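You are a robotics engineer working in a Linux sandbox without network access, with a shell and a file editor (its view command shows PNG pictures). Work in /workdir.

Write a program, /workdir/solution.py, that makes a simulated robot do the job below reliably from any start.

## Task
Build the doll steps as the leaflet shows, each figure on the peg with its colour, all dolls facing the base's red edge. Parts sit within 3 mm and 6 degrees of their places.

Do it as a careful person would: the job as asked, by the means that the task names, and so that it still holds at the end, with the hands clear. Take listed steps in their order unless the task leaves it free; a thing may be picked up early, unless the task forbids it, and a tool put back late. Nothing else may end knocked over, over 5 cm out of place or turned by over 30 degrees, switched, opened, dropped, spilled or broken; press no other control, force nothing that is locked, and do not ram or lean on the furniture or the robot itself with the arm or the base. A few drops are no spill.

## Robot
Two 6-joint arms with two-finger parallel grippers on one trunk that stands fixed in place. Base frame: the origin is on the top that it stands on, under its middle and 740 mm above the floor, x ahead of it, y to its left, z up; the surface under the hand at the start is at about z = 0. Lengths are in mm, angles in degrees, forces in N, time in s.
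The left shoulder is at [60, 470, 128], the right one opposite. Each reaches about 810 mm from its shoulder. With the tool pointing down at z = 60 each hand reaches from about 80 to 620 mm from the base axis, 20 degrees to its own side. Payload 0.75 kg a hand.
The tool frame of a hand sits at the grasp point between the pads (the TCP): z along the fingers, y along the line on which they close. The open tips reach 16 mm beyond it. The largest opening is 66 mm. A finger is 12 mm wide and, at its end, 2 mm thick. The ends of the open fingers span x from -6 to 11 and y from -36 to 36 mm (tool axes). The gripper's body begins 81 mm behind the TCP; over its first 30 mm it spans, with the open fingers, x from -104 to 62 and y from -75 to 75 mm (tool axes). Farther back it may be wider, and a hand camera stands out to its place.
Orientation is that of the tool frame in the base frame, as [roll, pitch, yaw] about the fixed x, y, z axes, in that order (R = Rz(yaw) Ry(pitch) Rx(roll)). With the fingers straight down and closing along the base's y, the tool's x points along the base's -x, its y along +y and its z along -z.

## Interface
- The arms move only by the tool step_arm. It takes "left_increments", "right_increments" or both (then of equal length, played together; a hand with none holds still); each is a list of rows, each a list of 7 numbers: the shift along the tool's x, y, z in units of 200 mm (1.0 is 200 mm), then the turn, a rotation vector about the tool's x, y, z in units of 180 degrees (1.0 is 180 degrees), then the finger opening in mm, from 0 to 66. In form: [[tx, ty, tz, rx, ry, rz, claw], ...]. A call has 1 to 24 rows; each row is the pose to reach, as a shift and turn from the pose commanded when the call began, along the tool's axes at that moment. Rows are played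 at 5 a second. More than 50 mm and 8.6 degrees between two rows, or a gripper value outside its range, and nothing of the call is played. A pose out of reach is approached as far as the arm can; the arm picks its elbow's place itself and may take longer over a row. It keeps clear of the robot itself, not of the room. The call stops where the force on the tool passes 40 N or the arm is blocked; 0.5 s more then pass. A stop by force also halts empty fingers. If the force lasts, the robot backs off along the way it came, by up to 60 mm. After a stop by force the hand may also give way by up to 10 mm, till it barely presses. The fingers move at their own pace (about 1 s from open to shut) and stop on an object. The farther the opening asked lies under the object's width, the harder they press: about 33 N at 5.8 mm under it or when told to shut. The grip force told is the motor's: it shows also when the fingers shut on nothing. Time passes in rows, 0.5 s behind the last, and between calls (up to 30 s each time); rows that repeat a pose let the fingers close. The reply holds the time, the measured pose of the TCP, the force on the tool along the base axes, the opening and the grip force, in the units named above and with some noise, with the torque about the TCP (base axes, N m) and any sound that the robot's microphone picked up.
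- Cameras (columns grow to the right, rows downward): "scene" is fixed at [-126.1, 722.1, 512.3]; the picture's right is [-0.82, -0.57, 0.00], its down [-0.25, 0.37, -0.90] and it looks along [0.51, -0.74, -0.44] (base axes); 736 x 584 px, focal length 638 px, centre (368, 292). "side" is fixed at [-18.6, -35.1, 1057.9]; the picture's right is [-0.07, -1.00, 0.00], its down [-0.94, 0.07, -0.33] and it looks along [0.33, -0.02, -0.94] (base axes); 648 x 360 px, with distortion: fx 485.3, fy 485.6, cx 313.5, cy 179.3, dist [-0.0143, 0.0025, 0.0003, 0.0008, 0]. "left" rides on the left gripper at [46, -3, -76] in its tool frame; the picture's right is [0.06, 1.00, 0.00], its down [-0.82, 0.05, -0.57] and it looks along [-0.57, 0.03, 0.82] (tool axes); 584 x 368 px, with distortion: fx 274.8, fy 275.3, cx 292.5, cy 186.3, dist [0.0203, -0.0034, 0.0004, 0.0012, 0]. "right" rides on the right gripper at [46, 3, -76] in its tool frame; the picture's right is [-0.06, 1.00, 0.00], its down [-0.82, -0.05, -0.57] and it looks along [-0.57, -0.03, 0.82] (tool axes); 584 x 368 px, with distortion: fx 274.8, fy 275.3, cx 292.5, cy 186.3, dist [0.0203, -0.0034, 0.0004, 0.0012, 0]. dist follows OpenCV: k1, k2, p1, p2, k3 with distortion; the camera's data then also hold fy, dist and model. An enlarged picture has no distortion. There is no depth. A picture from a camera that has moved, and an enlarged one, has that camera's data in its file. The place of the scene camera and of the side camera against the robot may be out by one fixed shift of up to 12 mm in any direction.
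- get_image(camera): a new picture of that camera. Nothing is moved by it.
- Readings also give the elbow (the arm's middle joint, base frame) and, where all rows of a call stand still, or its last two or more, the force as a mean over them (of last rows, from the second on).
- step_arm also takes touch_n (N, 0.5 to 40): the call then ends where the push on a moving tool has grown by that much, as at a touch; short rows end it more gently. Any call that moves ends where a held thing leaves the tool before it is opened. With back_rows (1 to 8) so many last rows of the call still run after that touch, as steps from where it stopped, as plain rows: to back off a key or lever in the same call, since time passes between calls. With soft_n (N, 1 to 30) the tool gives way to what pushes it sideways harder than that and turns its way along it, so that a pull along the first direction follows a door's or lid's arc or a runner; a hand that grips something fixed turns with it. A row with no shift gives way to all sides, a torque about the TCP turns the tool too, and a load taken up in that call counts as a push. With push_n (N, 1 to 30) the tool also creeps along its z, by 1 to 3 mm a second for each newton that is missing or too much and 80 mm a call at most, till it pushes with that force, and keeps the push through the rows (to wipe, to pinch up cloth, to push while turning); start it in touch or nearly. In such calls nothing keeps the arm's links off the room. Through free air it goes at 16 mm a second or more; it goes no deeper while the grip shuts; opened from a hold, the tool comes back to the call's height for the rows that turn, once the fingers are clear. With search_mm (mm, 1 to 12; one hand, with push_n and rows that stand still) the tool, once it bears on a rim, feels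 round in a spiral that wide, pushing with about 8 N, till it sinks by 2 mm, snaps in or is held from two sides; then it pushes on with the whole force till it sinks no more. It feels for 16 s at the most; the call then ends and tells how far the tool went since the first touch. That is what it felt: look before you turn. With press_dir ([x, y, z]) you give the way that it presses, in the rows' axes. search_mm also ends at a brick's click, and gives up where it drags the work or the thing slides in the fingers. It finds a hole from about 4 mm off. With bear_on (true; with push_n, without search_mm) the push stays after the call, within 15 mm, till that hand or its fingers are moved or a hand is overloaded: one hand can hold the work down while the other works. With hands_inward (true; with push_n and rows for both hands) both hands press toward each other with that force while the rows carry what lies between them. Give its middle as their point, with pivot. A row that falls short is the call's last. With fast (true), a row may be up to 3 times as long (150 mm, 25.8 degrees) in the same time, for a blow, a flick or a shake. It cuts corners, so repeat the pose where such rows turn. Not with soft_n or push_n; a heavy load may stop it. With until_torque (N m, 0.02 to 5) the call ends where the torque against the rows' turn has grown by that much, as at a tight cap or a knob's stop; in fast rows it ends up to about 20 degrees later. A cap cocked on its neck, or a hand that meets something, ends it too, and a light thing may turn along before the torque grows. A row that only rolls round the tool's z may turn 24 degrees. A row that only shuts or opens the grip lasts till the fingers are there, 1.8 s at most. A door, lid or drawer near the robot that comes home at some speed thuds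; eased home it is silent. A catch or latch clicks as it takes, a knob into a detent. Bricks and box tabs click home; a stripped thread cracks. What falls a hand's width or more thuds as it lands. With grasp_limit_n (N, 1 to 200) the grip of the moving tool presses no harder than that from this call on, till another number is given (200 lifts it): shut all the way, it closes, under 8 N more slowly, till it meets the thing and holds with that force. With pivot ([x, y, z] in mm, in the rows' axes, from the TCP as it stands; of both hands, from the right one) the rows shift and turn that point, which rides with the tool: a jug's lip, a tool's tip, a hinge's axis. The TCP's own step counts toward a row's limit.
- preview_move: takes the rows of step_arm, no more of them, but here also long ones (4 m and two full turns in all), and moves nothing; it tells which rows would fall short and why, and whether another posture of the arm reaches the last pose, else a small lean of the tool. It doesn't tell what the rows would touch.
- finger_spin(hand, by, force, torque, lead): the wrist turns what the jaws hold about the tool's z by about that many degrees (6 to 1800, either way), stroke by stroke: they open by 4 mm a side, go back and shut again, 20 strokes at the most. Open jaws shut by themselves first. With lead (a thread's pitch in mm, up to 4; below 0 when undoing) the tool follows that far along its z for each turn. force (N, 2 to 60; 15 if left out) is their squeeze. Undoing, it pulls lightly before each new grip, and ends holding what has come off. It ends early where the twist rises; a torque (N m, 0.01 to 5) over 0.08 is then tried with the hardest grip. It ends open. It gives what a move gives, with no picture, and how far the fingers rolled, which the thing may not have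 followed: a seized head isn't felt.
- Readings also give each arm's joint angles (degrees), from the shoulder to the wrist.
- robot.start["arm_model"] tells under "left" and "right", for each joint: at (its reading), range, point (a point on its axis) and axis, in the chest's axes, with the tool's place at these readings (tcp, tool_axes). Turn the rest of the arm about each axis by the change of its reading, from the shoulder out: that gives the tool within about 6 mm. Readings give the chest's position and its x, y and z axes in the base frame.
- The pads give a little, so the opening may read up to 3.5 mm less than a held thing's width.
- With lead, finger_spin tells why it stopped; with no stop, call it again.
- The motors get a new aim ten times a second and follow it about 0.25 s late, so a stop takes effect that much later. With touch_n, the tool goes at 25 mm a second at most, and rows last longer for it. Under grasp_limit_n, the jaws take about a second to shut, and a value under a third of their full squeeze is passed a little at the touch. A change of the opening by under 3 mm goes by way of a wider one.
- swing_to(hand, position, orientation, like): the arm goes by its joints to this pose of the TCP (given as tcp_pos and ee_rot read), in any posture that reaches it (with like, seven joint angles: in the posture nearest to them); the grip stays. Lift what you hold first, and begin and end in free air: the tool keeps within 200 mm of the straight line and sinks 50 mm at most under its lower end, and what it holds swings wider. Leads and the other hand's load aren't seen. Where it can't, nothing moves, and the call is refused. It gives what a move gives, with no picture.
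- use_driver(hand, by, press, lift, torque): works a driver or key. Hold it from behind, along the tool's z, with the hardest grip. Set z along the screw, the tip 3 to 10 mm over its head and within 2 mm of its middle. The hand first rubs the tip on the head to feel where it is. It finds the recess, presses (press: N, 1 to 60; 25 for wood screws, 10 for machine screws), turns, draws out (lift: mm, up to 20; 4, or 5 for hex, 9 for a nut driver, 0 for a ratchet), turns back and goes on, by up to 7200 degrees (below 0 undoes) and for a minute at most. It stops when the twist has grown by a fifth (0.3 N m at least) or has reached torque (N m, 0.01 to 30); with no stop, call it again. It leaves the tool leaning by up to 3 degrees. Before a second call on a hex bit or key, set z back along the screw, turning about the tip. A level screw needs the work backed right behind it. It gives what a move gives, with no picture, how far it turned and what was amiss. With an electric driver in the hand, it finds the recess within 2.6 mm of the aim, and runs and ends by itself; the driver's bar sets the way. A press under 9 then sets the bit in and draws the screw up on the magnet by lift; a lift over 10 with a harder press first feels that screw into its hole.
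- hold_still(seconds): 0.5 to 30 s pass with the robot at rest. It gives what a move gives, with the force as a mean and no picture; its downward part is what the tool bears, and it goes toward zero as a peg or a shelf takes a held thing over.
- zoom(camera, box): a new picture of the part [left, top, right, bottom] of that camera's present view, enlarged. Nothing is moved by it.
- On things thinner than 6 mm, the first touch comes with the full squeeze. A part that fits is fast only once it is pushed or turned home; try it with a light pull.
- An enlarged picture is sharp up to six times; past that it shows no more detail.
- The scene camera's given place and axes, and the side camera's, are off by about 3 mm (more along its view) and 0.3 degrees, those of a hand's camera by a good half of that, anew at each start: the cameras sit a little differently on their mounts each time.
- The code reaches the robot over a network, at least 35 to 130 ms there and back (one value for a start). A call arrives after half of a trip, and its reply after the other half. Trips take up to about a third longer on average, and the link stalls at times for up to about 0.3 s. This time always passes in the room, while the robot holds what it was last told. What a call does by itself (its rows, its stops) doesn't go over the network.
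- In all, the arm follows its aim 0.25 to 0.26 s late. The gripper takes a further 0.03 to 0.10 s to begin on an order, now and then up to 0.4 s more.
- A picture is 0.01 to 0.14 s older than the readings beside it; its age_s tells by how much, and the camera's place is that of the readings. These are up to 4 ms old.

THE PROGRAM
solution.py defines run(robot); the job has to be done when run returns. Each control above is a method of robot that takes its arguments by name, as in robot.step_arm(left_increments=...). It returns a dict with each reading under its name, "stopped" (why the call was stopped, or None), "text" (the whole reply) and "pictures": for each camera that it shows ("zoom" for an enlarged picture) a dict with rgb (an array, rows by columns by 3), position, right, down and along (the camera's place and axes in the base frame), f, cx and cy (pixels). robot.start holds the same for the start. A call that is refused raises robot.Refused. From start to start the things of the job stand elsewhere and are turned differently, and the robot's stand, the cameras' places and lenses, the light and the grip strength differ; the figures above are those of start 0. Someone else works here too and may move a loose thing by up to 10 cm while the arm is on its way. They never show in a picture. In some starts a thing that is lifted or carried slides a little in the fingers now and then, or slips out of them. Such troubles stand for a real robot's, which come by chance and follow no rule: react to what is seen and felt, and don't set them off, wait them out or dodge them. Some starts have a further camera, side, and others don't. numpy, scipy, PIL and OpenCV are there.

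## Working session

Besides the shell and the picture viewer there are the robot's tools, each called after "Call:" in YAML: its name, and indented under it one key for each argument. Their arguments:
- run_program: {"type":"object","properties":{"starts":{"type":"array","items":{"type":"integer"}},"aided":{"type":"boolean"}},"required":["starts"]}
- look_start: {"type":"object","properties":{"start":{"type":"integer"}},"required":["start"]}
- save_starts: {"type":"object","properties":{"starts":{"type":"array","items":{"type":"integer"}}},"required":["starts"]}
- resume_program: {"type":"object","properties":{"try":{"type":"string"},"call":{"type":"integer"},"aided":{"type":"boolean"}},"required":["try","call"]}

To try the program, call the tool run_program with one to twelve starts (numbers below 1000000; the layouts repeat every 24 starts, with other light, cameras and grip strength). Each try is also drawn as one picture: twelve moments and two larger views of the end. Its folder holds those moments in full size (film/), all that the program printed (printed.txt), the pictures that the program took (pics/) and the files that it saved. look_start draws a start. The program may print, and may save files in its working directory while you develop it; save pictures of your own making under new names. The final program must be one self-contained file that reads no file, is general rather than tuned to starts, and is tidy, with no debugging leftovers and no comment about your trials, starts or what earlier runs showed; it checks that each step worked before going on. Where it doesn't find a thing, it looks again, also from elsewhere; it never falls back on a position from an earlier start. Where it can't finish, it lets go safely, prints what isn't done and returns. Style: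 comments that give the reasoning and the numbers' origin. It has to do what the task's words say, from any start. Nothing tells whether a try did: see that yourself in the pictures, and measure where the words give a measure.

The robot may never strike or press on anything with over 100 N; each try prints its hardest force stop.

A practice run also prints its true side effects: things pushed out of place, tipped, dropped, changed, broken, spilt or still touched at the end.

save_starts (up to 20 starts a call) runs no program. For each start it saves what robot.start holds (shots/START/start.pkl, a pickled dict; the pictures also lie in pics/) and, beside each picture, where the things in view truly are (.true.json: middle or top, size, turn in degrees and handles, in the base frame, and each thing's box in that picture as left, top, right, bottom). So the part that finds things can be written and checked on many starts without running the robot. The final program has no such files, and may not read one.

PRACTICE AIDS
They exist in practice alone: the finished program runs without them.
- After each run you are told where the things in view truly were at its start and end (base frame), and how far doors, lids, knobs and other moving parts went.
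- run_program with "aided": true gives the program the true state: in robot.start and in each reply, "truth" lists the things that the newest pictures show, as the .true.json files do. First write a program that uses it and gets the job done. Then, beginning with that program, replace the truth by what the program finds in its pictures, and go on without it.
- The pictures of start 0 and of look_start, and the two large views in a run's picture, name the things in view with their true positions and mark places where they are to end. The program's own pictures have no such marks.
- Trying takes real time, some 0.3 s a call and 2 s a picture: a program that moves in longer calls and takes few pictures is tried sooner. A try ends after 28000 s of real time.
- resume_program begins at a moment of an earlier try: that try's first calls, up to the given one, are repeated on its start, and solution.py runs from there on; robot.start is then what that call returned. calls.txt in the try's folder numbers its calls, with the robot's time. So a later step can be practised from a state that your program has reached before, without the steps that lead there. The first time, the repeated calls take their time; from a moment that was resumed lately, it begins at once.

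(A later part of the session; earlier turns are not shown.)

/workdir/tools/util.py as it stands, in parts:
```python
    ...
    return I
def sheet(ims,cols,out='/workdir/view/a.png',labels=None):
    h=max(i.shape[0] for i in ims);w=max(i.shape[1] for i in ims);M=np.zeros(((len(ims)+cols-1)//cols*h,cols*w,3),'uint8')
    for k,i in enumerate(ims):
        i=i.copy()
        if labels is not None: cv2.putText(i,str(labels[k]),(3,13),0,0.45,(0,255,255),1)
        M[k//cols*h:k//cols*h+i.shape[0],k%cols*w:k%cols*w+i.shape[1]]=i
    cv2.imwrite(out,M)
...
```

Call:
run_program:
  starts: [156,157,158,159,160,161,162,163,164,165,166,167]

```text
start 156: the program ran to its end; ended at 1163 s after 1287 calls; force stops 0; side effects: none; picture: runs/036_start156/film.png
truly, at the start (base frame, mm): grooved base middle [270.0, -20.0, 28.0], turned 90.0 degrees; stepped side middle [416.0, -201.0, 78.0], turned -89.0 degrees; stepped side middle [416.0, -256.0, 78.0], turned -89.0 degrees; green tread middle [383.0, 278.0, 35.0], turned -89.0 degrees; yellow doll middle [404.0, -111.0, 48.0], turned 149.0 degrees; blue doll middle [475.0, -138.0, 48.0], turned 132.0 degrees; pink doll middle [203.0, -444.0, 48.0], turned 121.0 degrees; white doll middle [303.0, -337.0, 48.0], turned 179.0 degrees; yellow tread middle [215.0, 276.0, 35.0], turned -89.0 degrees; purple doll middle [571.0, -346.0, 12.0], turned 87.0 degrees; green doll middle [353.0, -445.0, 48.0], turned -12.0 degrees; orange doll middle [455.0, -386.0, 48.0], turned 105.0 degrees; red tread middle [299.0, 277.0, 35.0], turned -89.0 degrees; red doll middle [547.0, -107.0, 35.0], turned -76.0 degrees; toy water pot middle [527.0, -303.0, 30.0], turned -88.0 degrees; black doll middle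 [435.0, -56.0, 53.0], turned 162.0 degrees
truly, at the end (base frame, mm): grooved base middle [306.0, -8.0, 28.0], turned -32.0 degrees; stepped side middle [211.0, 51.0, 89.0], turned -32.0 degrees; stepped side middle [402.0, -67.0, 89.0], turned -32.0 degrees; green tread middle [279.0, -53.0, 73.0], turned -32.0 degrees; yellow doll middle [204.0, -14.0, 103.0], turned -33.0 degrees; pink doll middle [299.0, -73.0, 103.0], turned -32.0 degrees; white doll middle [347.0, -102.0, 103.0], turned -33.0 degrees; yellow tread middle [307.0, -8.0, 109.0], turned -32.0 degrees; purple doll middle [248.0, 22.0, 139.0], turned -33.0 degrees; green doll middle [305.0, -12.0, 139.0], turned -32.0 degrees; orange doll middle [361.0, -48.0, 139.0], turned -31.0 degrees; red tread middle [335.0, 38.0, 145.0], turned -32.0 degrees; red doll middle [276.0, 67.0, 179.0], turned -32.0 degrees; toy water pot middle [333.0, 33.0, 175.0], turned -27.0 degrees; black doll middle [388.0, -2.0, 180.0], turned -32.0 degrees; orange arch middle [344.0, 52.0, 192.0], turned -32.0 degrees
The doll steps are built.

start 157: the program ran to its end; ended at 1133 s after 1288 calls; force stops 0; side effects: none; picture: runs/036_start157/film.png
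truly, at the start (base frame, mm): grooved base middle [347.0, -62.0, 28.0], turned 89.0 degrees; stepped side middle [421.0, -237.0, 78.0], turned -90.0 degrees; stepped side middle [421.0, -292.0, 78.0], turned -90.0 degrees; green tread middle [395.0, 243.0, 35.0], turned -90.0 degrees; yellow doll middle [546.0, -273.0, 30.0], turned -64.0 degrees; blue doll middle [330.0, -552.0, 12.0], turned 163.0 degrees; pink doll middle [478.0, -413.0, 48.0], turned -160.0 degrees; white doll middle [163.0, -281.0, 30.0], turned 14.0 degrees; yellow tread middle [227.0, 243.0, 35.0], turned -90.0 degrees; purple doll middle [278.0, -518.0, 30.0], turned 86.0 degrees; green doll middle [219.0, -387.0, 48.0], turned 130.0 degrees; orange doll middle [366.0, -389.0, 48.0], turned -158.0 degrees; red tread middle [311.0, 243.0, 35.0], turned -90.0 degrees; red doll middle [191.0, -138.0, 53.0], turned 24.0 degrees; toy water pot middle [156.0, -78.0, 30.0], turned -147.0 degrees; black doll middle [148.0, -350.0, 35.0], turned 32.0 degrees
truly, at the end (base frame, mm): grooved base middle [314.0, -37.0, 28.0], turned -30.0 degrees; stepped side middle [218.0, 20.0, 89.0], turned -30.0 degrees; stepped side middle [411.0, -92.0, 89.0], turned -30.0 degrees; green tread middle [287.0, -83.0, 73.0], turned -30.0 degrees; yellow doll middle [211.0, -46.0, 103.0], turned -31.0 degrees; blue doll middle [260.0, -74.0, 103.0], turned -31.0 degrees; pink doll middle [309.0, -101.0, 103.0], turned -30.0 degrees; white doll middle [357.0, -129.0, 103.0], turned -30.0 degrees; yellow tread middle [315.0, -37.0, 109.0], turned -30.0 degrees; purple doll middle [254.0, -9.0, 139.0], turned -31.0 degrees; green doll middle [311.0, -43.0, 139.0], turned -31.0 degrees; orange doll middle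 [368.0, -75.0, 139.0], turned -30.0 degrees; red tread middle [341.0, 11.0, 145.0], turned -30.0 degrees; red doll middle [281.0, 39.0, 180.0], turned -30.0 degrees; toy water pot middle [338.0, 6.0, 175.0], turned -130.0 degrees; black doll middle [396.0, -27.0, 180.0], turned -30.0 degrees
Trying again, as the pink doll is not where it was.
The doll steps are built.

start 158: the program ran to its end; ended at 1116 s after 1165 calls; force stops 0; side effects: none; picture: runs/036_start158/film.png
truly, at the start (base frame, mm): grooved base middle [329.0, -2.0, 28.0], turned -90.0 degrees; stepped side middle [421.0, -187.0, 78.0], turned -90.0 degrees; stepped side middle [421.0, -242.0, 78.0], turned -90.0 degrees; green tread middle [395.0, 293.0, 35.0], turned -90.0 degrees; yellow doll middle [233.0, -438.0, 25.0], turned -172.0 degrees; blue doll middle [330.0, -453.0, 30.0], turned -103.0 degrees; pink doll middle [530.0, -286.0, 30.0], turned 74.0 degrees; white doll middle [145.0, -142.0, 30.0], turned -10.0 degrees; yellow tread middle [227.0, 293.0, 35.0], turned -90.0 degrees; purple doll middle [153.0, -10.0, 30.0], turned -69.0 degrees; green doll middle [431.0, -418.0, 48.0], turned -86.0 degrees; orange doll middle [135.0, -317.0, 30.0], turned -146.0 degrees; red tread middle [311.0, 293.0, 35.0], turned -90.0 degrees; red doll middle [553.0, -68.0, 35.0], turned -140.0 degrees; toy water pot middle [164.0, -88.0, 30.0], turned 29.0 degrees; black doll middle [249.0, -269.0, 53.0], turned 125.0 degrees
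truly, at the end (base frame, mm): grooved base middle [317.0, 3.0, 28.0], turned -32.0 degrees; stepped side middle [221.0, 62.0, 89.0], turned -32.0 degrees; stepped side middle [412.0, -55.0, 89.0], turned -32.0 degrees; green tread middle [289.0, -42.0, 73.0], turned -32.0 degrees; yellow doll middle [215.0, -3.0, 103.0], turned -31.0 degrees; pink doll middle [310.0, -61.0, 103.0], turned -33.0 degrees; white doll middle [358.0, -91.0, 103.0], turned -32.0 degrees; yellow tread middle [317.0, 4.0, 109.0], turned -32.0 degrees; purple doll middle [257.0, 34.0, 139.0], turned -33.0 degrees; green doll middle [313.0, -1.0, 139.0], turned -32.0 degrees; orange doll middle [370.0, -35.0, 139.0], turned -31.0 degrees; red tread middle [346.0, 49.0, 145.0], turned -31.0 degrees; red doll middle [286.0, 78.0, 179.0], turned -32.0 degrees; toy water pot middle [342.0, 44.0, 175.0], turned -82.0 degrees; black doll middle [399.0, 10.0, 180.0], turned -31.0 degrees; orange arch middle [354.0, 63.0, 192.0], turned -31.0 degrees
Trying again, as the orange doll is not where it was.
The doll steps are built.

start 159: the program ran to its end; ended at 1109 s after 1333 calls; force stops 0; side effects: none; picture: runs/036_start159/film.png
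truly, at the start (base frame, mm): grooved base middle [329.0, -2.0, 28.0], turned -90.0 degrees; stepped side middle [421.0, -187.0, 78.0], turned -90.0 degrees; stepped side middle [421.0, -242.0, 78.0], turned -90.0 degrees; green tread middle [395.0, 293.0, 35.0], turned -90.0 degrees; yellow doll middle [406.0, -485.0, 12.0], turned -163.0 degrees; blue doll middle [531.0, -110.0, 30.0], turned 83.0 degrees; pink doll middle [272.0, -308.0, 48.0], turned 21.0 degrees; white doll middle [476.0, -115.0, 48.0], turned -18.0 degrees; yellow tread middle [227.0, 293.0, 35.0], turned -90.0 degrees; purple doll middle [371.0, -381.0, 48.0], turned -36.0 degrees; green doll middle [462.0, -305.0, 48.0], turned -60.0 degrees; orange doll middle [471.0, -43.0, 48.0], turned 119.0 degrees; red tread middle [311.0, 293.0, 35.0], turned -90.0 degrees; red doll middle [196.0, -81.0, 53.0], turned -121.0 degrees; toy water pot middle [150.0, -140.0, 30.0], turned -122.0 degrees; black doll middle [495.0, -385.0, 53.0], turned 51.0 degrees
truly, at the end (base frame, mm): grooved base middle [319.0, -1.0, 28.0], turned -32.0 degrees; stepped side middle [223.0, 58.0, 89.0], turned -32.0 degrees; stepped side middle [414.0, -59.0, 89.0], turned -32.0 degrees; green tread middle [291.0, -46.0, 73.0], turned -32.0 degrees; yellow doll middle [217.0, -7.0, 103.0], turned -32.0 degrees; blue doll middle [264.0, -36.0, 103.0], turned -33.0 degrees; pink doll middle [312.0, -66.0, 103.0], turned -32.0 degrees; white doll middle [360.0, -95.0, 103.0], turned -32.0 degrees; yellow tread middle [319.0, 0.0, 109.0], turned -31.0 degrees; purple doll middle [259.0, 29.0, 139.0], turned -32.0 degrees; green doll middle [316.0, -5.0, 139.0], turned -32.0 degrees; orange doll middle [372.0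, -39.0, 139.0], turned -32.0 degrees; red tread middle [347.0, 45.0, 145.0], turned -32.0 degrees; red doll middle [288.0, 75.0, 179.0], turned -33.0 degrees; toy water pot middle [344.0, 40.0, 175.0], turned 18.0 degrees; black doll middle [400.0, 5.0, 180.0], turned -31.0 degrees
The doll steps are built.

start 160: the program ran to its end; ended at 1313 s after 1360 calls; force stops 0; side effects: none; picture: runs/036_start160/film.png
truly, at the start (base frame, mm): grooved base middle [342.0, -19.0, 28.0], turned -92.0 degrees; stepped side middle [429.0, -206.0, 78.0], turned -92.0 degrees; stepped side middle [428.0, -261.0, 78.0], turned -92.0 degrees; green tread middle [416.0, 274.0, 35.0], turned -92.0 degrees; yellow doll middle [162.0, -168.0, 30.0], turned -4.0 degrees; blue doll middle [366.0, -301.0, 48.0], turned -136.0 degrees; pink doll middle [560.0, -331.0, 12.0], turned -58.0 degrees; white doll middle [482.0, -77.0, 48.0], turned 156.0 degrees; yellow tread middle [248.0, 279.0, 35.0], turned -92.0 degrees; purple doll middle [228.0, -177.0, 48.0], turned 105.0 degrees; green doll middle [131.0, -330.0, 30.0], turned -38.0 degrees; orange doll middle [166.0, 64.0, 30.0], turned 174.0 degrees; red tread middle [332.0, 277.0, 35.0], turned -92.0 degrees; red doll middle [226.0, -257.0, 53.0], turned -160.0 degrees; toy water pot middle [168.0, -355.0, 13.0], turned 147.0 degrees; black doll middle [306.0, -430.0, 53.0], turned -8.0 degrees
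truly, at the end (base frame, mm): grooved base middle [335.0, -7.0, 28.0], turned -31.0 degrees; stepped side middle [239.0, 52.0, 89.0], turned -31.0 degrees; stepped side middle [430.0, -65.0, 89.0], turned -31.0 degrees; green tread middle [307.0, -52.0, 73.0], turned -31.0 degrees; yellow doll middle [232.0, -13.0, 103.0], turned -33.0 degrees; blue doll middle [280.0, -42.0, 103.0], turned -31.0 degrees; pink doll middle [328.0, -72.0, 103.0], turned -31.0 degrees; white doll middle [376.0, -101.0, 103.0], turned -32.0 degrees; yellow tread middle [335.0, -6.0, 109.0], turned -31.0 degrees; purple doll middle [276.0, 23.0, 139.0], turned -32.0 degrees; green doll middle [332.0, -11.0, 139.0], turned -31.0 degrees; orange doll middle [389.0, -46.0, 139.0], turned -33.0 degrees; red tread middle [363.0, 39.0, 145.0], turned -31.0 degrees; red doll middle [304.0, 68.0, 179.0], turned -32.0 degrees; toy water pot middle [360.0, 34.0, 175.0], turned 155.0 degrees; black doll middle [417.0, 0.0, 180.0], turned -31.0 degrees
Trying again, as the white doll is not where it was.
Trying again, as the right arm stopped in row 10 (right hand): the held thing left the tool; the commanded pose is now the measured one.
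The doll steps are built.

start 161: the program ran to its end; ended at 1149 s after 1207 calls; force stops 0; side effects: none; picture: runs/036_start161/film.png
truly, at the start (base frame, mm): grooved base middle [335.0, 40.0, 28.0], turned -90.0 degrees; stepped side middle [428.0, -144.0, 78.0], turned -90.0 degrees; stepped side middle [429.0, -199.0, 78.0], turned -90.0 degrees; green tread middle [399.0, 336.0, 35.0], turned -90.0 degrees; yellow doll middle [513.0, 54.0, 48.0], turned 10.0 degrees; blue doll middle [360.0, -443.0, 12.0], turned -171.0 degrees; pink doll middle [480.0, -322.0, 48.0], turned -106.0 degrees; white doll middle [162.0, 47.0, 30.0], turned 137.0 degrees; yellow tread middle [231.0, 335.0, 35.0], turned -90.0 degrees; purple doll middle [472.0, -253.0, 48.0], turned 38.0 degrees; green doll middle [161.0, -190.0, 30.0], turned 116.0 degrees; orange doll middle [321.0, -413.0, 30.0], turned 136.0 degrees; red tread middle [315.0, 335.0, 35.0], turned -90.0 degrees; red doll middle [156.0, -439.0, 51.0], turned 106.0 degrees; toy water pot middle [201.0, -15.0, 48.0], turned 136.0 degrees; black doll middle [354.0, -299.0, 53.0], turned -140.0 degrees
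truly, at the end (base frame, mm): grooved base middle [323.0, 32.0, 28.0], turned -32.0 degrees; stepped side middle [227.0, 91.0, 89.0], turned -32.0 degrees; stepped side middle [418.0, -26.0, 89.0], turned -31.0 degrees; green tread middle [295.0, -13.0, 73.0], turned -32.0 degrees; yellow doll middle [220.0, 26.0, 103.0], turned -32.0 degrees; blue doll middle [267.0, -3.0, 103.0], turned -31.0 degrees; pink doll middle [315.0, -33.0, 103.0], turned -32.0 degrees; white doll middle [363.0, -62.0, 103.0], turned -32.0 degrees; yellow tread middle [322.0, 32.0, 109.0], turned -31.0 degrees; purple doll middle [263.0, 62.0, 139.0], turned -32.0 degrees; green doll middle [319.0, 27.0, 139.0], turned -32.0 degrees; orange doll middle [375.0, -8.0, 139.0], turned -31.0 degrees; red tread middle [351.0, 78.0, 145.0], turned -31.0 degrees; red doll middle [292.0, 107.0, 179.0], turned -32.0 degrees; toy water pot middle [348.0, 72.0, 175.0], turned 58.0 degrees; black doll middle [405.0, 38.0, 180.0], turned -31.0 degrees
Trying again, as no hand reaches the red doll.
The doll steps are built.

start 162: the program ran to its end; ended at 1331 s after 1402 calls; force stops 0; side effects: none; picture: runs/036_start162/film.png
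truly, at the start (base frame, mm): grooved base middle [320.0, -12.0, 28.0], turned 180.0 degrees; stepped side middle [438.0, -207.0, 78.0], turned -90.0 degrees; stepped side middle [438.0, -262.0, 78.0], turned -90.0 degrees; green tread middle [414.0, 273.0, 35.0], turned -90.0 degrees; yellow doll middle [216.0, -468.0, 12.0], turned -100.0 degrees; blue doll middle [298.0, -180.0, 48.0], turned 1.0 degrees; pink doll middle [230.0, -266.0, 48.0], turned 13.0 degrees; white doll middle [254.0, -326.0, 48.0], turned -125.0 degrees; yellow tread middle [246.0, 274.0, 35.0], turned -90.0 degrees; purple doll middle [249.0, -206.0, 48.0], turned 20.0 degrees; green doll middle [151.0, -167.0, 30.0], turned 165.0 degrees; orange doll middle [283.0, -520.0, 30.0], turned -130.0 degrees; red tread middle [330.0, 273.0, 35.0], turned -90.0 degrees; red doll middle [314.0, -255.0, 53.0], turned 140.0 degrees; toy water pot middle [363.0, -158.0, 48.0], turned 21.0 degrees; black doll middle [323.0, -312.0, 53.0], turned 4.0 degrees
truly, at the end (base frame, mm): grooved base middle [328.0, -14.0, 28.0], turned -28.0 degrees; stepped side middle [229.0, 39.0, 89.0], turned -28.0 degrees; stepped side middle [428.0, -66.0, 89.0], turned -28.0 degrees; green tread middle [303.0, -61.0, 73.0], turned -28.0 degrees; yellow doll middle [227.0, -26.0, 103.0], turned -28.0 degrees; blue doll middle [276.0, -53.0, 103.0], turned -29.0 degrees; pink doll middle [326.0, -79.0, 103.0], turned -28.0 degrees; white doll middle [375.0, -105.0, 103.0], turned -28.0 degrees; yellow tread middle [329.0, -13.0, 109.0], turned -28.0 degrees; purple doll middle [268.0, 12.0, 139.0], turned -28.0 degrees; green doll middle [326.0, -18.0, 139.0], turned -27.0 degrees; orange doll middle [385.0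, -49.0, 139.0], turned -28.0 degrees; red tread middle [354.0, 34.0, 145.0], turned -28.0 degrees; red doll middle [293.0, 59.0, 180.0], turned -28.0 degrees; toy water pot middle [351.0, 29.0, 175.0], turned -162.0 degrees; black doll middle [410.0, -3.0, 180.0], turned -28.0 degrees
The doll steps are built.

start 163: the program ran to its end; ended at 1005 s after 1126 calls; force stops 0; side effects: none; picture: runs/036_start163/film.png
truly, at the start (base frame, mm): grooved base middle [257.0, 20.0, 28.0], turned -16.0 degrees; stepped side middle [421.0, -187.0, 78.0], turned -90.0 degrees; stepped side middle [421.0, -242.0, 78.0], turned -90.0 degrees; green tread middle [395.0, 293.0, 35.0], turned -90.0 degrees; yellow doll middle [298.0, -383.0, 48.0], turned 32.0 degrees; blue doll middle [473.0, -325.0, 48.0], turned -40.0 degrees; pink doll middle [538.0, -255.0, 30.0], turned 23.0 degrees; white doll middle [217.0, -200.0, 48.0], turned -148.0 degrees; yellow tread middle [227.0, 293.0, 35.0], turned -90.0 degrees; purple doll middle [145.0, -325.0, 30.0], turned 85.0 degrees; green doll middle [301.0, -187.0, 48.0], turned 73.0 degrees; orange doll middle [383.0, -388.0, 48.0], turned -127.0 degrees; red tread middle [311.0, 293.0, 35.0], turned -90.0 degrees; red doll middle [156.0, -252.0, 35.0], turned 59.0 degrees; toy water pot middle [410.0, -142.0, 48.0], turned -178.0 degrees; black doll middle [161.0, -150.0, 35.0], turned -131.0 degrees
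truly, at the end (base frame, mm): grooved base middle [319.0, 2.0, 28.0], turned -29.0 degrees; stepped side middle [221.0, 57.0, 89.0], turned -29.0 degrees; stepped side middle [417.0, -53.0, 89.0], turned -29.0 degrees; green tread middle [293.0, -44.0, 73.0], turned -29.0 degrees; yellow doll middle [217.0, -8.0, 103.0], turned -30.0 degrees; blue doll middle [266.0, -35.0, 103.0], turned -29.0 degrees; pink doll middle [314.0, -63.0, 103.0], turned -30.0 degrees; white doll middle [363.0, -90.0, 103.0], turned -30.0 degrees; yellow tread middle [319.0, 3.0, 109.0], turned -29.0 degrees; purple doll middle [258.0, 31.0, 139.0], turned -30.0 degrees; green doll middle [315.0, -2.0, 139.0], turned -29.0 degrees; orange doll middle [374.0, -34.0, 139.0], turned -29.0 degrees; red tread middle [346.0, 49.0, 145.0], turned -29.0 degrees; red doll middle [285.0, 77.0, 179.0], turned -29.0 degrees; toy water pot middle [343.0, 44.0, 175.0], turned -168.0 degrees; black doll middle [401.0, 12.0, 180.0], turned -29.0 degrees
Trying again, as the pink doll is not where it was.
The doll steps are built.

start 164: the program ran to its end; ended at 1320 s after 1316 calls; force stops 0; side effects: none; picture: runs/036_start164/film.png
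truly, at the start (base frame, mm): grooved base middle [270.0, -6.0, 28.0], turned 168.0 degrees; stepped side middle [430.0, -194.0, 78.0], turned -89.0 degrees; stepped side middle [430.0, -249.0, 78.0], turned -89.0 degrees; green tread middle [398.0, 286.0, 35.0], turned -89.0 degrees; yellow doll middle [149.0, -240.0, 12.0], turned -80.0 degrees; blue doll middle [374.0, -307.0, 48.0], turned 26.0 degrees; pink doll middle [385.0, -434.0, 48.0], turned 126.0 degrees; white doll middle [510.0, -100.0, 48.0], turned -99.0 degrees; yellow tread middle [230.0, 284.0, 35.0], turned -89.0 degrees; purple doll middle [143.0, -286.0, 30.0], turned -128.0 degrees; green doll middle [289.0, -360.0, 48.0], turned 98.0 degrees; orange doll middle [451.0, -130.0, 48.0], turned 59.0 degrees; red tread middle [314.0, 285.0, 35.0], turned -89.0 degrees; red doll middle [137.0, -424.0, 50.0], turned -28.0 degrees; toy water pot middle [222.0, -374.0, 48.0], turned 41.0 degrees; black doll middle [155.0, -364.0, 35.0], turned -84.0 degrees
truly, at the end (base frame, mm): grooved base middle [322.0, 3.0, 28.0], turned -29.0 degrees; stepped side middle [224.0, 57.0, 89.0], turned -29.0 degrees; stepped side middle [421.0, -51.0, 89.0], turned -29.0 degrees; green tread middle [296.0, -43.0, 73.0], turned -29.0 degrees; yellow doll middle [220.0, -7.0, 103.0], turned -29.0 degrees; blue doll middle [269.0, -35.0, 103.0], turned -29.0 degrees; pink doll middle [318.0, -61.0, 103.0], turned -28.0 degrees; white doll middle [367.0, -88.0, 103.0], turned -29.0 degrees; yellow tread middle [322.0, 3.0, 109.0], turned -29.0 degrees; purple doll middle [261.0, 30.0, 139.0], turned -28.0 degrees; green doll middle [319.0, -2.0, 139.0], turned -29.0 degrees; orange doll middle [377.0, -34.0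, 139.0], turned -28.0 degrees; red tread middle [349.0, 51.0, 145.0], turned -29.0 degrees; red doll middle [137.0, -423.0, 50.0], turned -25.0 degrees; toy water pot middle [346.0, 45.0, 175.0], turned -76.0 degrees; black doll middle [404.0, 14.0, 180.0], turned -29.0 degrees
Trying again, as no hand reaches the red doll.
Trying again, as no hand reaches the red doll.
Trying again, as the white doll is not where it was.
Trying again, as the left arm stopped in row 5 (left hand): the held thing left the tool; the commanded pose is now the measured one.
Trying again, as no hand reaches the red doll.
Trying again, as no hand reaches the red doll.
Trying again, as no hand reaches the red doll.
Trying again, as no hand reaches the red doll.
Trying again, as no hand reaches the red doll.
Trying again, as no hand reaches the red doll.
Not in place: red doll.

start 165: the program ran to its end; ended at 1213 s after 1384 calls; force stops 0; side effects: none; picture: runs/036_start165/film.png
truly, at the start (base frame, mm): grooved base middle [257.0, -27.0, 28.0], turned -177.0 degrees; stepped side middle [418.0, -179.0, 78.0], turned -91.0 degrees; stepped side middle [417.0, -234.0, 78.0], turned -91.0 degrees; green tread middle [403.0, 302.0, 35.0], turned -91.0 degrees; yellow doll middle [299.0, -210.0, 48.0], turned 89.0 degrees; blue doll middle [505.0, -20.0, 48.0], turned 9.0 degrees; pink doll middle [368.0, -417.0, 48.0], turned -54.0 degrees; white doll middle [168.0, -336.0, 21.0], turned 135.0 degrees; yellow tread middle [235.0, 306.0, 35.0], turned -91.0 degrees; purple doll middle [425.0, -401.0, 48.0], turned -175.0 degrees; green doll middle [200.0, -439.0, 30.0], turned -102.0 degrees; orange doll middle [127.0, -295.0, 12.0], turned 56.0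 degrees; red tread middle [319.0, 304.0, 35.0], turned -91.0 degrees; red doll middle [561.0, -152.0, 35.0], turned -153.0 degrees; toy water pot middle [337.0, -326.0, 48.0], turned 1.0 degrees; black doll middle [432.0, -278.0, 53.0], turned 40.0 degrees
truly, at the end (base frame, mm): grooved base middle [318.0, -1.0, 28.0], turned -30.0 degrees; stepped side middle [221.0, 56.0, 89.0], turned -30.0 degrees; stepped side middle [415.0, -56.0, 89.0], turned -30.0 degrees; green tread middle [292.0, -47.0, 73.0], turned -30.0 degrees; yellow doll middle [216.0, -9.0, 103.0], turned -30.0 degrees; blue doll middle [264.0, -37.0, 103.0], turned -31.0 degrees; pink doll middle [313.0, -65.0, 103.0], turned -31.0 degrees; white doll middle [362.0, -94.0, 103.0], turned -31.0 degrees; yellow tread middle [318.0, 0.0, 109.0], turned -30.0 degrees; purple doll middle [258.0, 28.0, 139.0], turned -31.0 degrees; green doll middle [314.0, -5.0, 139.0], turned -30.0 degrees; orange doll middle [372.0, -38.0, 139.0], turned -30.0 degrees; red tread middle [345.0, 46.0, 145.0], turned -30.0 degrees; red doll middle [285.0, 74.0, 180.0], turned -31.0 degrees; toy water pot middle [342.0, 40.0, 175.0], turned 33.0 degrees; black doll middle [399.0, 7.0, 180.0], turned -30.0 degrees
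The doll steps are built.

start 166: the program ran to its end; ended at 1251 s after 1312 calls; force stops 0; side effects: none; picture: runs/036_start166/film.png
truly, at the start (base frame, mm): grooved base middle [334.0, 13.0, 28.0], turned -90.0 degrees; stepped side middle [424.0, -173.0, 78.0], turned -90.0 degrees; stepped side middle [424.0, -228.0, 78.0], turned -90.0 degrees; green tread middle [402.0, 308.0, 35.0], turned -90.0 degrees; yellow doll middle [465.0, -130.0, 48.0], turned 48.0 degrees; pink doll middle [341.0, -438.0, 30.0], turned -115.0 degrees; white doll middle [311.0, -292.0, 48.0], turned -156.0 degrees; yellow tread middle [234.0, 309.0, 35.0], turned -90.0 degrees; purple doll middle [174.0, -41.0, 30.0], turned 169.0 degrees; green doll middle [143.0, -370.0, 30.0], turned 138.0 degrees; orange doll middle [495.0, -372.0, 48.0], turned 19.0 degrees; red tread middle [318.0, 308.0, 35.0], turned -90.0 degrees; red doll middle [265.0, -368.0, 53.0], turned -159.0 degrees; toy water pot middle [119.0, -244.0, 13.0], turned -82.0 degrees; black doll middle [155.0, -179.0, 35.0], turned 107.0 degrees; orange arch middle [481.0, 307.0, 74.0], turned -90.0 degrees
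truly, at the end (base frame, mm): grooved base middle [323.0, 3.0, 28.0], turned -32.0 degrees; stepped side middle [227.0, 62.0, 89.0], turned -32.0 degrees; stepped side middle [418.0, -55.0, 89.0], turned -32.0 degrees; green tread middle [295.0, -42.0, 73.0], turned -32.0 degrees; yellow doll middle [220.0, -3.0, 103.0], turned -32.0 degrees; blue doll middle [268.0, -32.0, 103.0], turned -32.0 degrees; pink doll middle [315.0, -61.0, 103.0], turned -32.0 degrees; white doll middle [363.0, -91.0, 103.0], turned -32.0 degrees; yellow tread middle [323.0, 4.0, 109.0], turned -32.0 degrees; purple doll middle [264.0, 34.0, 139.0], turned -32.0 degrees; green doll middle [320.0, -1.0, 139.0], turned -32.0 degrees; orange doll middle [376.0, -35.0, 139.0], turned -32.0 degrees; red tread middle [352.0, 50.0, 145.0], turned -32.0 degrees; red doll middle [293.0, 80.0, 179.0], turned -32.0 degrees; toy water pot middle [349.0, 45.0, 175.0], turned -168.0 degrees; black doll middle [405.0, 11.0, 180.0], turned -32.0 degrees
Trying again, as the orange doll is not where it was.
The doll steps are built.

start 167: the program ran to its end; ended at 1313 s after 1371 calls; force stops 0; side effects: none; picture: runs/036_start167/film.png
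truly, at the start (base frame, mm): grooved base middle [255.0, 33.0, 28.0], turned -164.0 degrees; stepped side middle [426.0, -180.0, 78.0], turned -89.0 degrees; stepped side middle [427.0, -235.0, 78.0], turned -89.0 degrees; green tread middle [392.0, 299.0, 35.0], turned -89.0 degrees; yellow doll middle [180.0, -360.0, 30.0], turned 104.0 degrees; blue doll middle [222.0, -308.0, 48.0], turned 62.0 degrees; pink doll middle [131.0, -134.0, 30.0], turned -151.0 degrees; white doll middle [575.0, -271.0, 12.0], turned -103.0 degrees; yellow tread middle [224.0, 296.0, 35.0], turned -89.0 degrees; purple doll middle [530.0, -90.0, 30.0], turned 114.0 degrees; green doll middle [225.0, -466.0, 30.0], turned 17.0 degrees; orange doll middle [283.0, -147.0, 48.0], turned 78.0 degrees; red tread middle [308.0, 298.0, 35.0], turned -89.0 degrees; red doll middle [462.0, -36.0, 53.0], turned 8.0 degrees; toy water pot middle [443.0, -371.0, 48.0], turned -159.0 degrees; black doll middle [389.0, -282.0, 53.0], turned 53.0 degrees
truly, at the end (base frame, mm): grooved base middle [322.0, 1.0, 28.0], turned -32.0 degrees; stepped side middle [227.0, 60.0, 89.0], turned -32.0 degrees; stepped side middle [417.0, -58.0, 89.0], turned -32.0 degrees; green tread middle [294.0, -46.0, 73.0], turned -32.0 degrees; yellow doll middle [219.0, -6.0, 103.0], turned -33.0 degrees; blue doll middle [267.0, -36.0, 103.0], turned -32.0 degrees; pink doll middle [314.0, -66.0, 103.0], turned -33.0 degrees; white doll middle [362.0, -94.0, 103.0], turned -32.0 degrees; yellow tread middle [322.0, 1.0, 109.0], turned -32.0 degrees; purple doll middle [263.0, 31.0, 139.0], turned -32.0 degrees; green doll middle [319.0, -4.0, 139.0], turned -33.0 degrees; orange doll middle [376.0, -39.0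, 139.0], turned -33.0 degrees; red tread middle [351.0, 46.0, 145.0], turned -32.0 degrees; red doll middle [291.0, 76.0, 179.0], turned -32.0 degrees; toy water pot middle [347.0, 41.0, 175.0], turned -119.0 degrees; black doll middle [404.0, 7.0, 180.0], turned -31.0 degrees
The doll steps are built.
```

```bash
cd /workdir; ls runs/036_start156 runs/036_start156/film; python3 -c "
from PIL import Image
im=Image.open('runs/036_start156/film.png'); print(im.size)"
```

```text
runs/036_start156:
calls.txt
film
film.png
pics
printed.txt
solution.py

runs/036_start156/film:
00_0s.png
01_38s.png
02_106s.png
03_137s.png
04_195s.png
05_274s.png
06_380s.png
07_529s.png
08_732s.png
09_862s.png
10_1010s.png
11_1163s.png
(1280, 1000)
```

View /workdir/runs/036_start158/film.png

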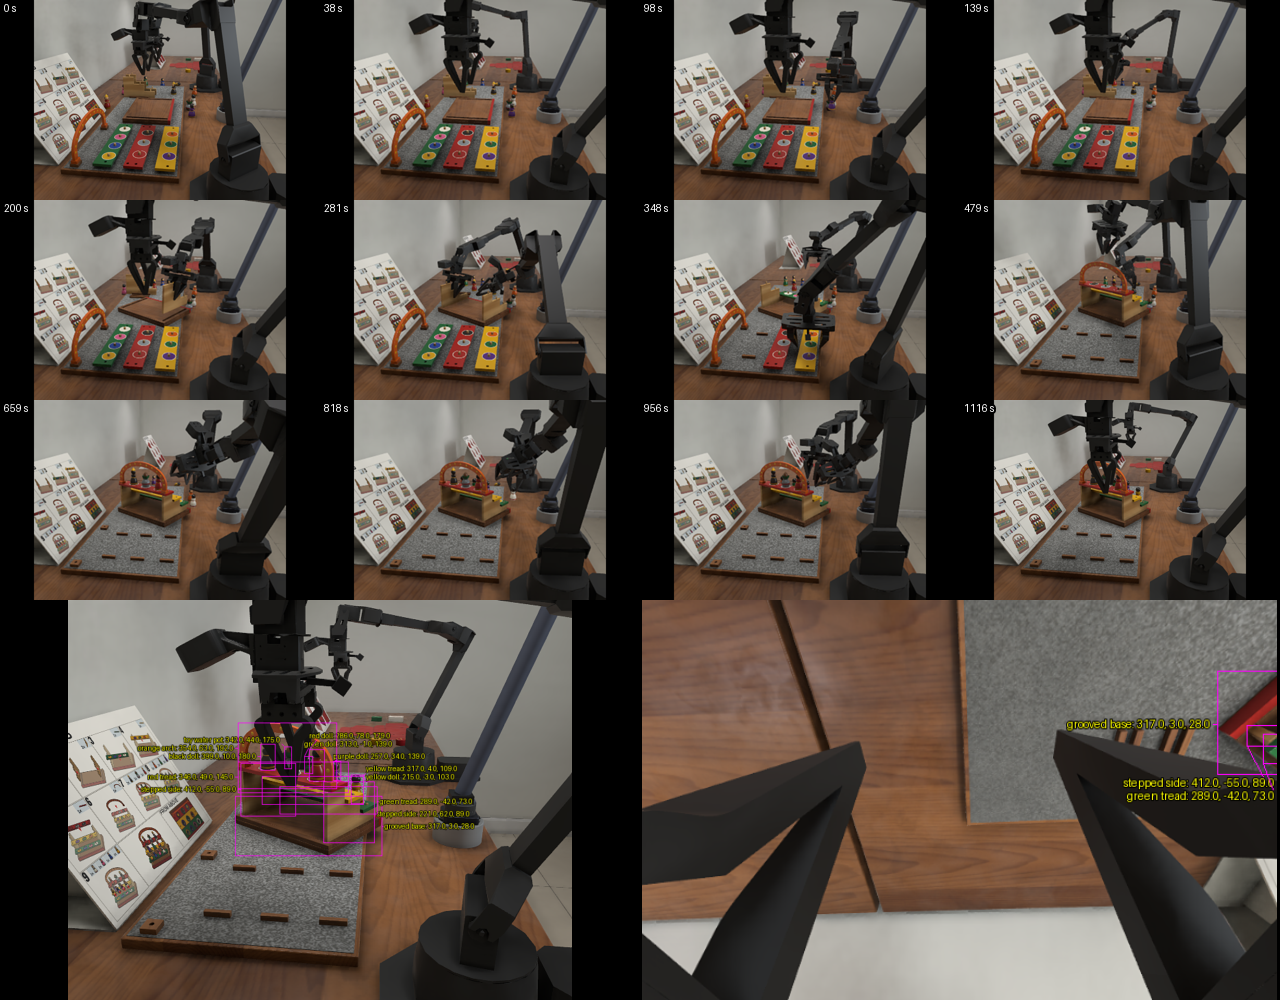

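```bash
cd /workdir; for s in 156 158 164; do ls runs/036_start$s/pics | grep png | tail -8 | tr '\n' ' '; echo; done; cat tools/show.py
```

```text
973_zoom.png 976_zoom.png 977_zoom.png 982_zoom.png 988_zoom.png 993_zoom.png 994_zoom.png 999_zoom.png 
978_zoom.png 979_zoom.png 988_zoom.png 989_zoom.png 992_zoom.png 993_zoom.png 998_zoom.png 999_zoom.png 
972_zoom.png 978_zoom.png 979_zoom.png 983_zoom.png 984_zoom.png 985_zoom.png 989_zoom.png 997_zoom.png 
"show.py cols scale run:n,n,n ..."
import sys;sys.path.insert(0,'/workdir/tools')
from util import *
ims=[];lab=[];sc=float(sys.argv[2])
for a in sys.argv[3:]:
    r,ns=a.split(':');r=r.replace('_','_start') if 'start' not in r else r
    for n in ns.split(','):
        I=cv2.imread(f'/workdir/runs/{r}/fits/{int(n):04d}.jpg')
        for k in range(0,len(I),372): ims.append(cv2.resize(I[k:k+372],None,fx=sc,fy=sc,interpolation=cv2.INTER_AREA));lab.append(r.replace('start','')+' #'+n)
sheet(ims,int(sys.argv[1]),labels=lab)
```

```bash
cd /workdir; for s in 156 158; do ls runs/036_start$s/pics | grep png | sort -n | tail -12 | tr '\n' ' '; echo; tail -30 runs/036_start$s/calls.txt | cut -c1-140; done
```

```text
1314_zoom.png 1317_zoom.png 1318_zoom.png 1321_zoom.png 1322_zoom.png 1325_zoom.png 1326_zoom.png 1329_zoom.png 1330_zoom.png 1333_zoom.png 1334_zoom.png 1337_zoom.png 
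1258 1135.2 s step_arm
1259 1135.3 s zoom
1260 1135.8 s zoom
1261 1136.4 s preview_move
1262 1138.2 s step_arm
1263 1138.2 s zoom
1264 1138.6 s zoom
1265 1139.5 s preview_move
1266 1141.0 s step_arm
1267 1141.1 s zoom
1268 1141.6 s zoom
1269 1142.9 s preview_move
1270 1145.7 s step_arm
1271 1145.7 s zoom
1272 1146.2 s zoom
1273 1146.8 s preview_move
1274 1148.8 s step_arm
1275 1148.8 s zoom
1276 1149.2 s zoom
1277 1149.9 s preview_move
1278 1151.7 s step_arm
1279 1151.7 s zoom
1280 1152.1 s zoom
1281 1152.7 s preview_move
1282 1154.7 s step_arm
1283 1154.7 s zoom
1284 1155.2 s preview_move
1285 1160.0 s step_arm
1286 1160.2 s preview_move
1287 1163.3 s step_arm
1193_zoom.png 1196_zoom.png 1197_zoom.png 1200_zoom.png 1201_zoom.png 1204_zoom.png 1205_zoom.png 1208_zoom.png 1209_zoom.png 1212_zoom.png 1213_zoom.png 1216_zoom.png 
1136 1085.1 s step_arm
1137 1085.2 s zoom
1138 1085.8 s zoom
1139 1086.7 s preview_move
1140 1088.5 s step_arm
1141 1088.6 s zoom
1142 1089.1 s zoom
1143 1090.0 s preview_move
1144 1091.6 s step_arm
1145 1091.7 s zoom
1146 1092.3 s zoom
1147 1093.6 s preview_move
1148 1096.5 s step_arm
1149 1096.6 s zoom
1150 1097.1 s zoom
1151 1097.9 s preview_move
1152 1101.3 s step_arm
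1153 1101.4 s zoom
1154 1101.8 s zoom
1155 1102.6 s preview_move
1156 1104.4 s step_arm
1157 1104.5 s zoom
1158 1104.9 s zoom
1159 1105.5 s preview_move
1160 1107.6 s step_arm
1161 1107.7 s zoom
1162 1108.3 s preview_move
1163 1112.9 s step_arm
1164 1113.0 s preview_move
1165 1116.3 s step_arm
```

```bash
cd /workdir; cat > tools/last.py <<'E'
"last.py run starts idx... : sheet of the program's last pictures"
import sys,os,cv2,numpy as np
run=sys.argv[1]; starts=sys.argv[2].split(','); idx=[int(a) for a in sys.argv[3].split(',')]; cols=int(sys.argv[4]); w=int(sys.argv[5])
ims=[]
for s in starts:
    d=f'/workdir/runs/{run}_start{s}/pics'
    fs=sorted([f for f in os.listdir(d) if f.endswith('.png')],key=lambda f:int(f.split('_')[0]))
    for i in idx:
        I=cv2.imread(d+'/'+fs[i]); h=int(w*368/584); I=cv2.resize(I,(w,h),interpolation=cv2.INTER_AREA)
        cv2.putText(I,f'{s} {fs[i]} {i}',(4,16),0,0.5,(0,255,255),1); ims.append(I)
while len(ims)%cols: ims.append(np.zeros_like(ims[0]))
cv2.imwrite('/workdir/view/a.png',np.vstack([np.hstack(ims[i:i+cols]) for i in range(0,len(ims),cols)]))
E
python3 tools/last.py 036 158 -1,-2,-3,-4,-5,-6,-7,-8,-9,-10,-11,-12 3 520
```

```text
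(no output)
```

View /workdir/view/a.png

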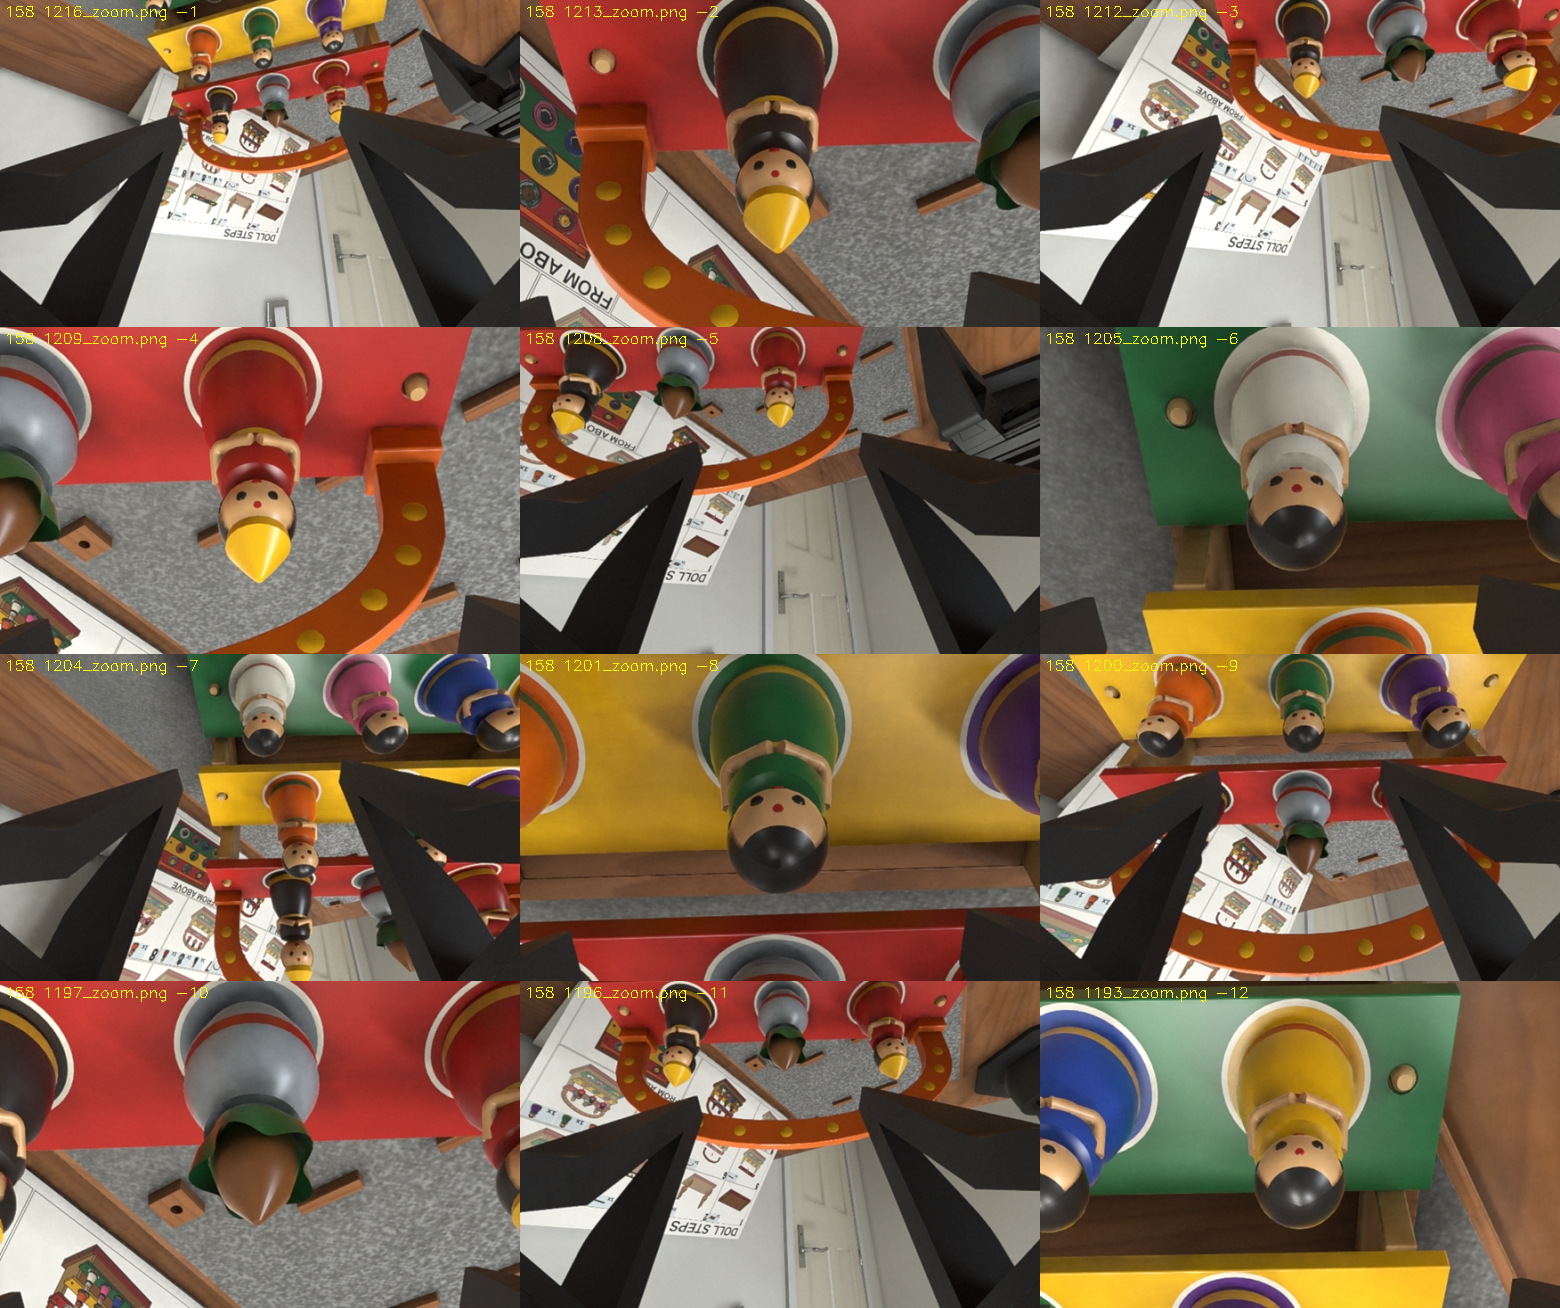

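```bash
cd /workdir; python3 tools/last.py 036 156,157,158,159,160,161,162,163,164,165,166,167 -1 3 520; cp view/a.png view/b.png; python3 tools/last.py 036 156 -7,-8,-9,-10,-11,-12,-13,-14,-15,-16,-17,-18,-19,-20,-21,-22 4 380
```

```text
(no output)
```

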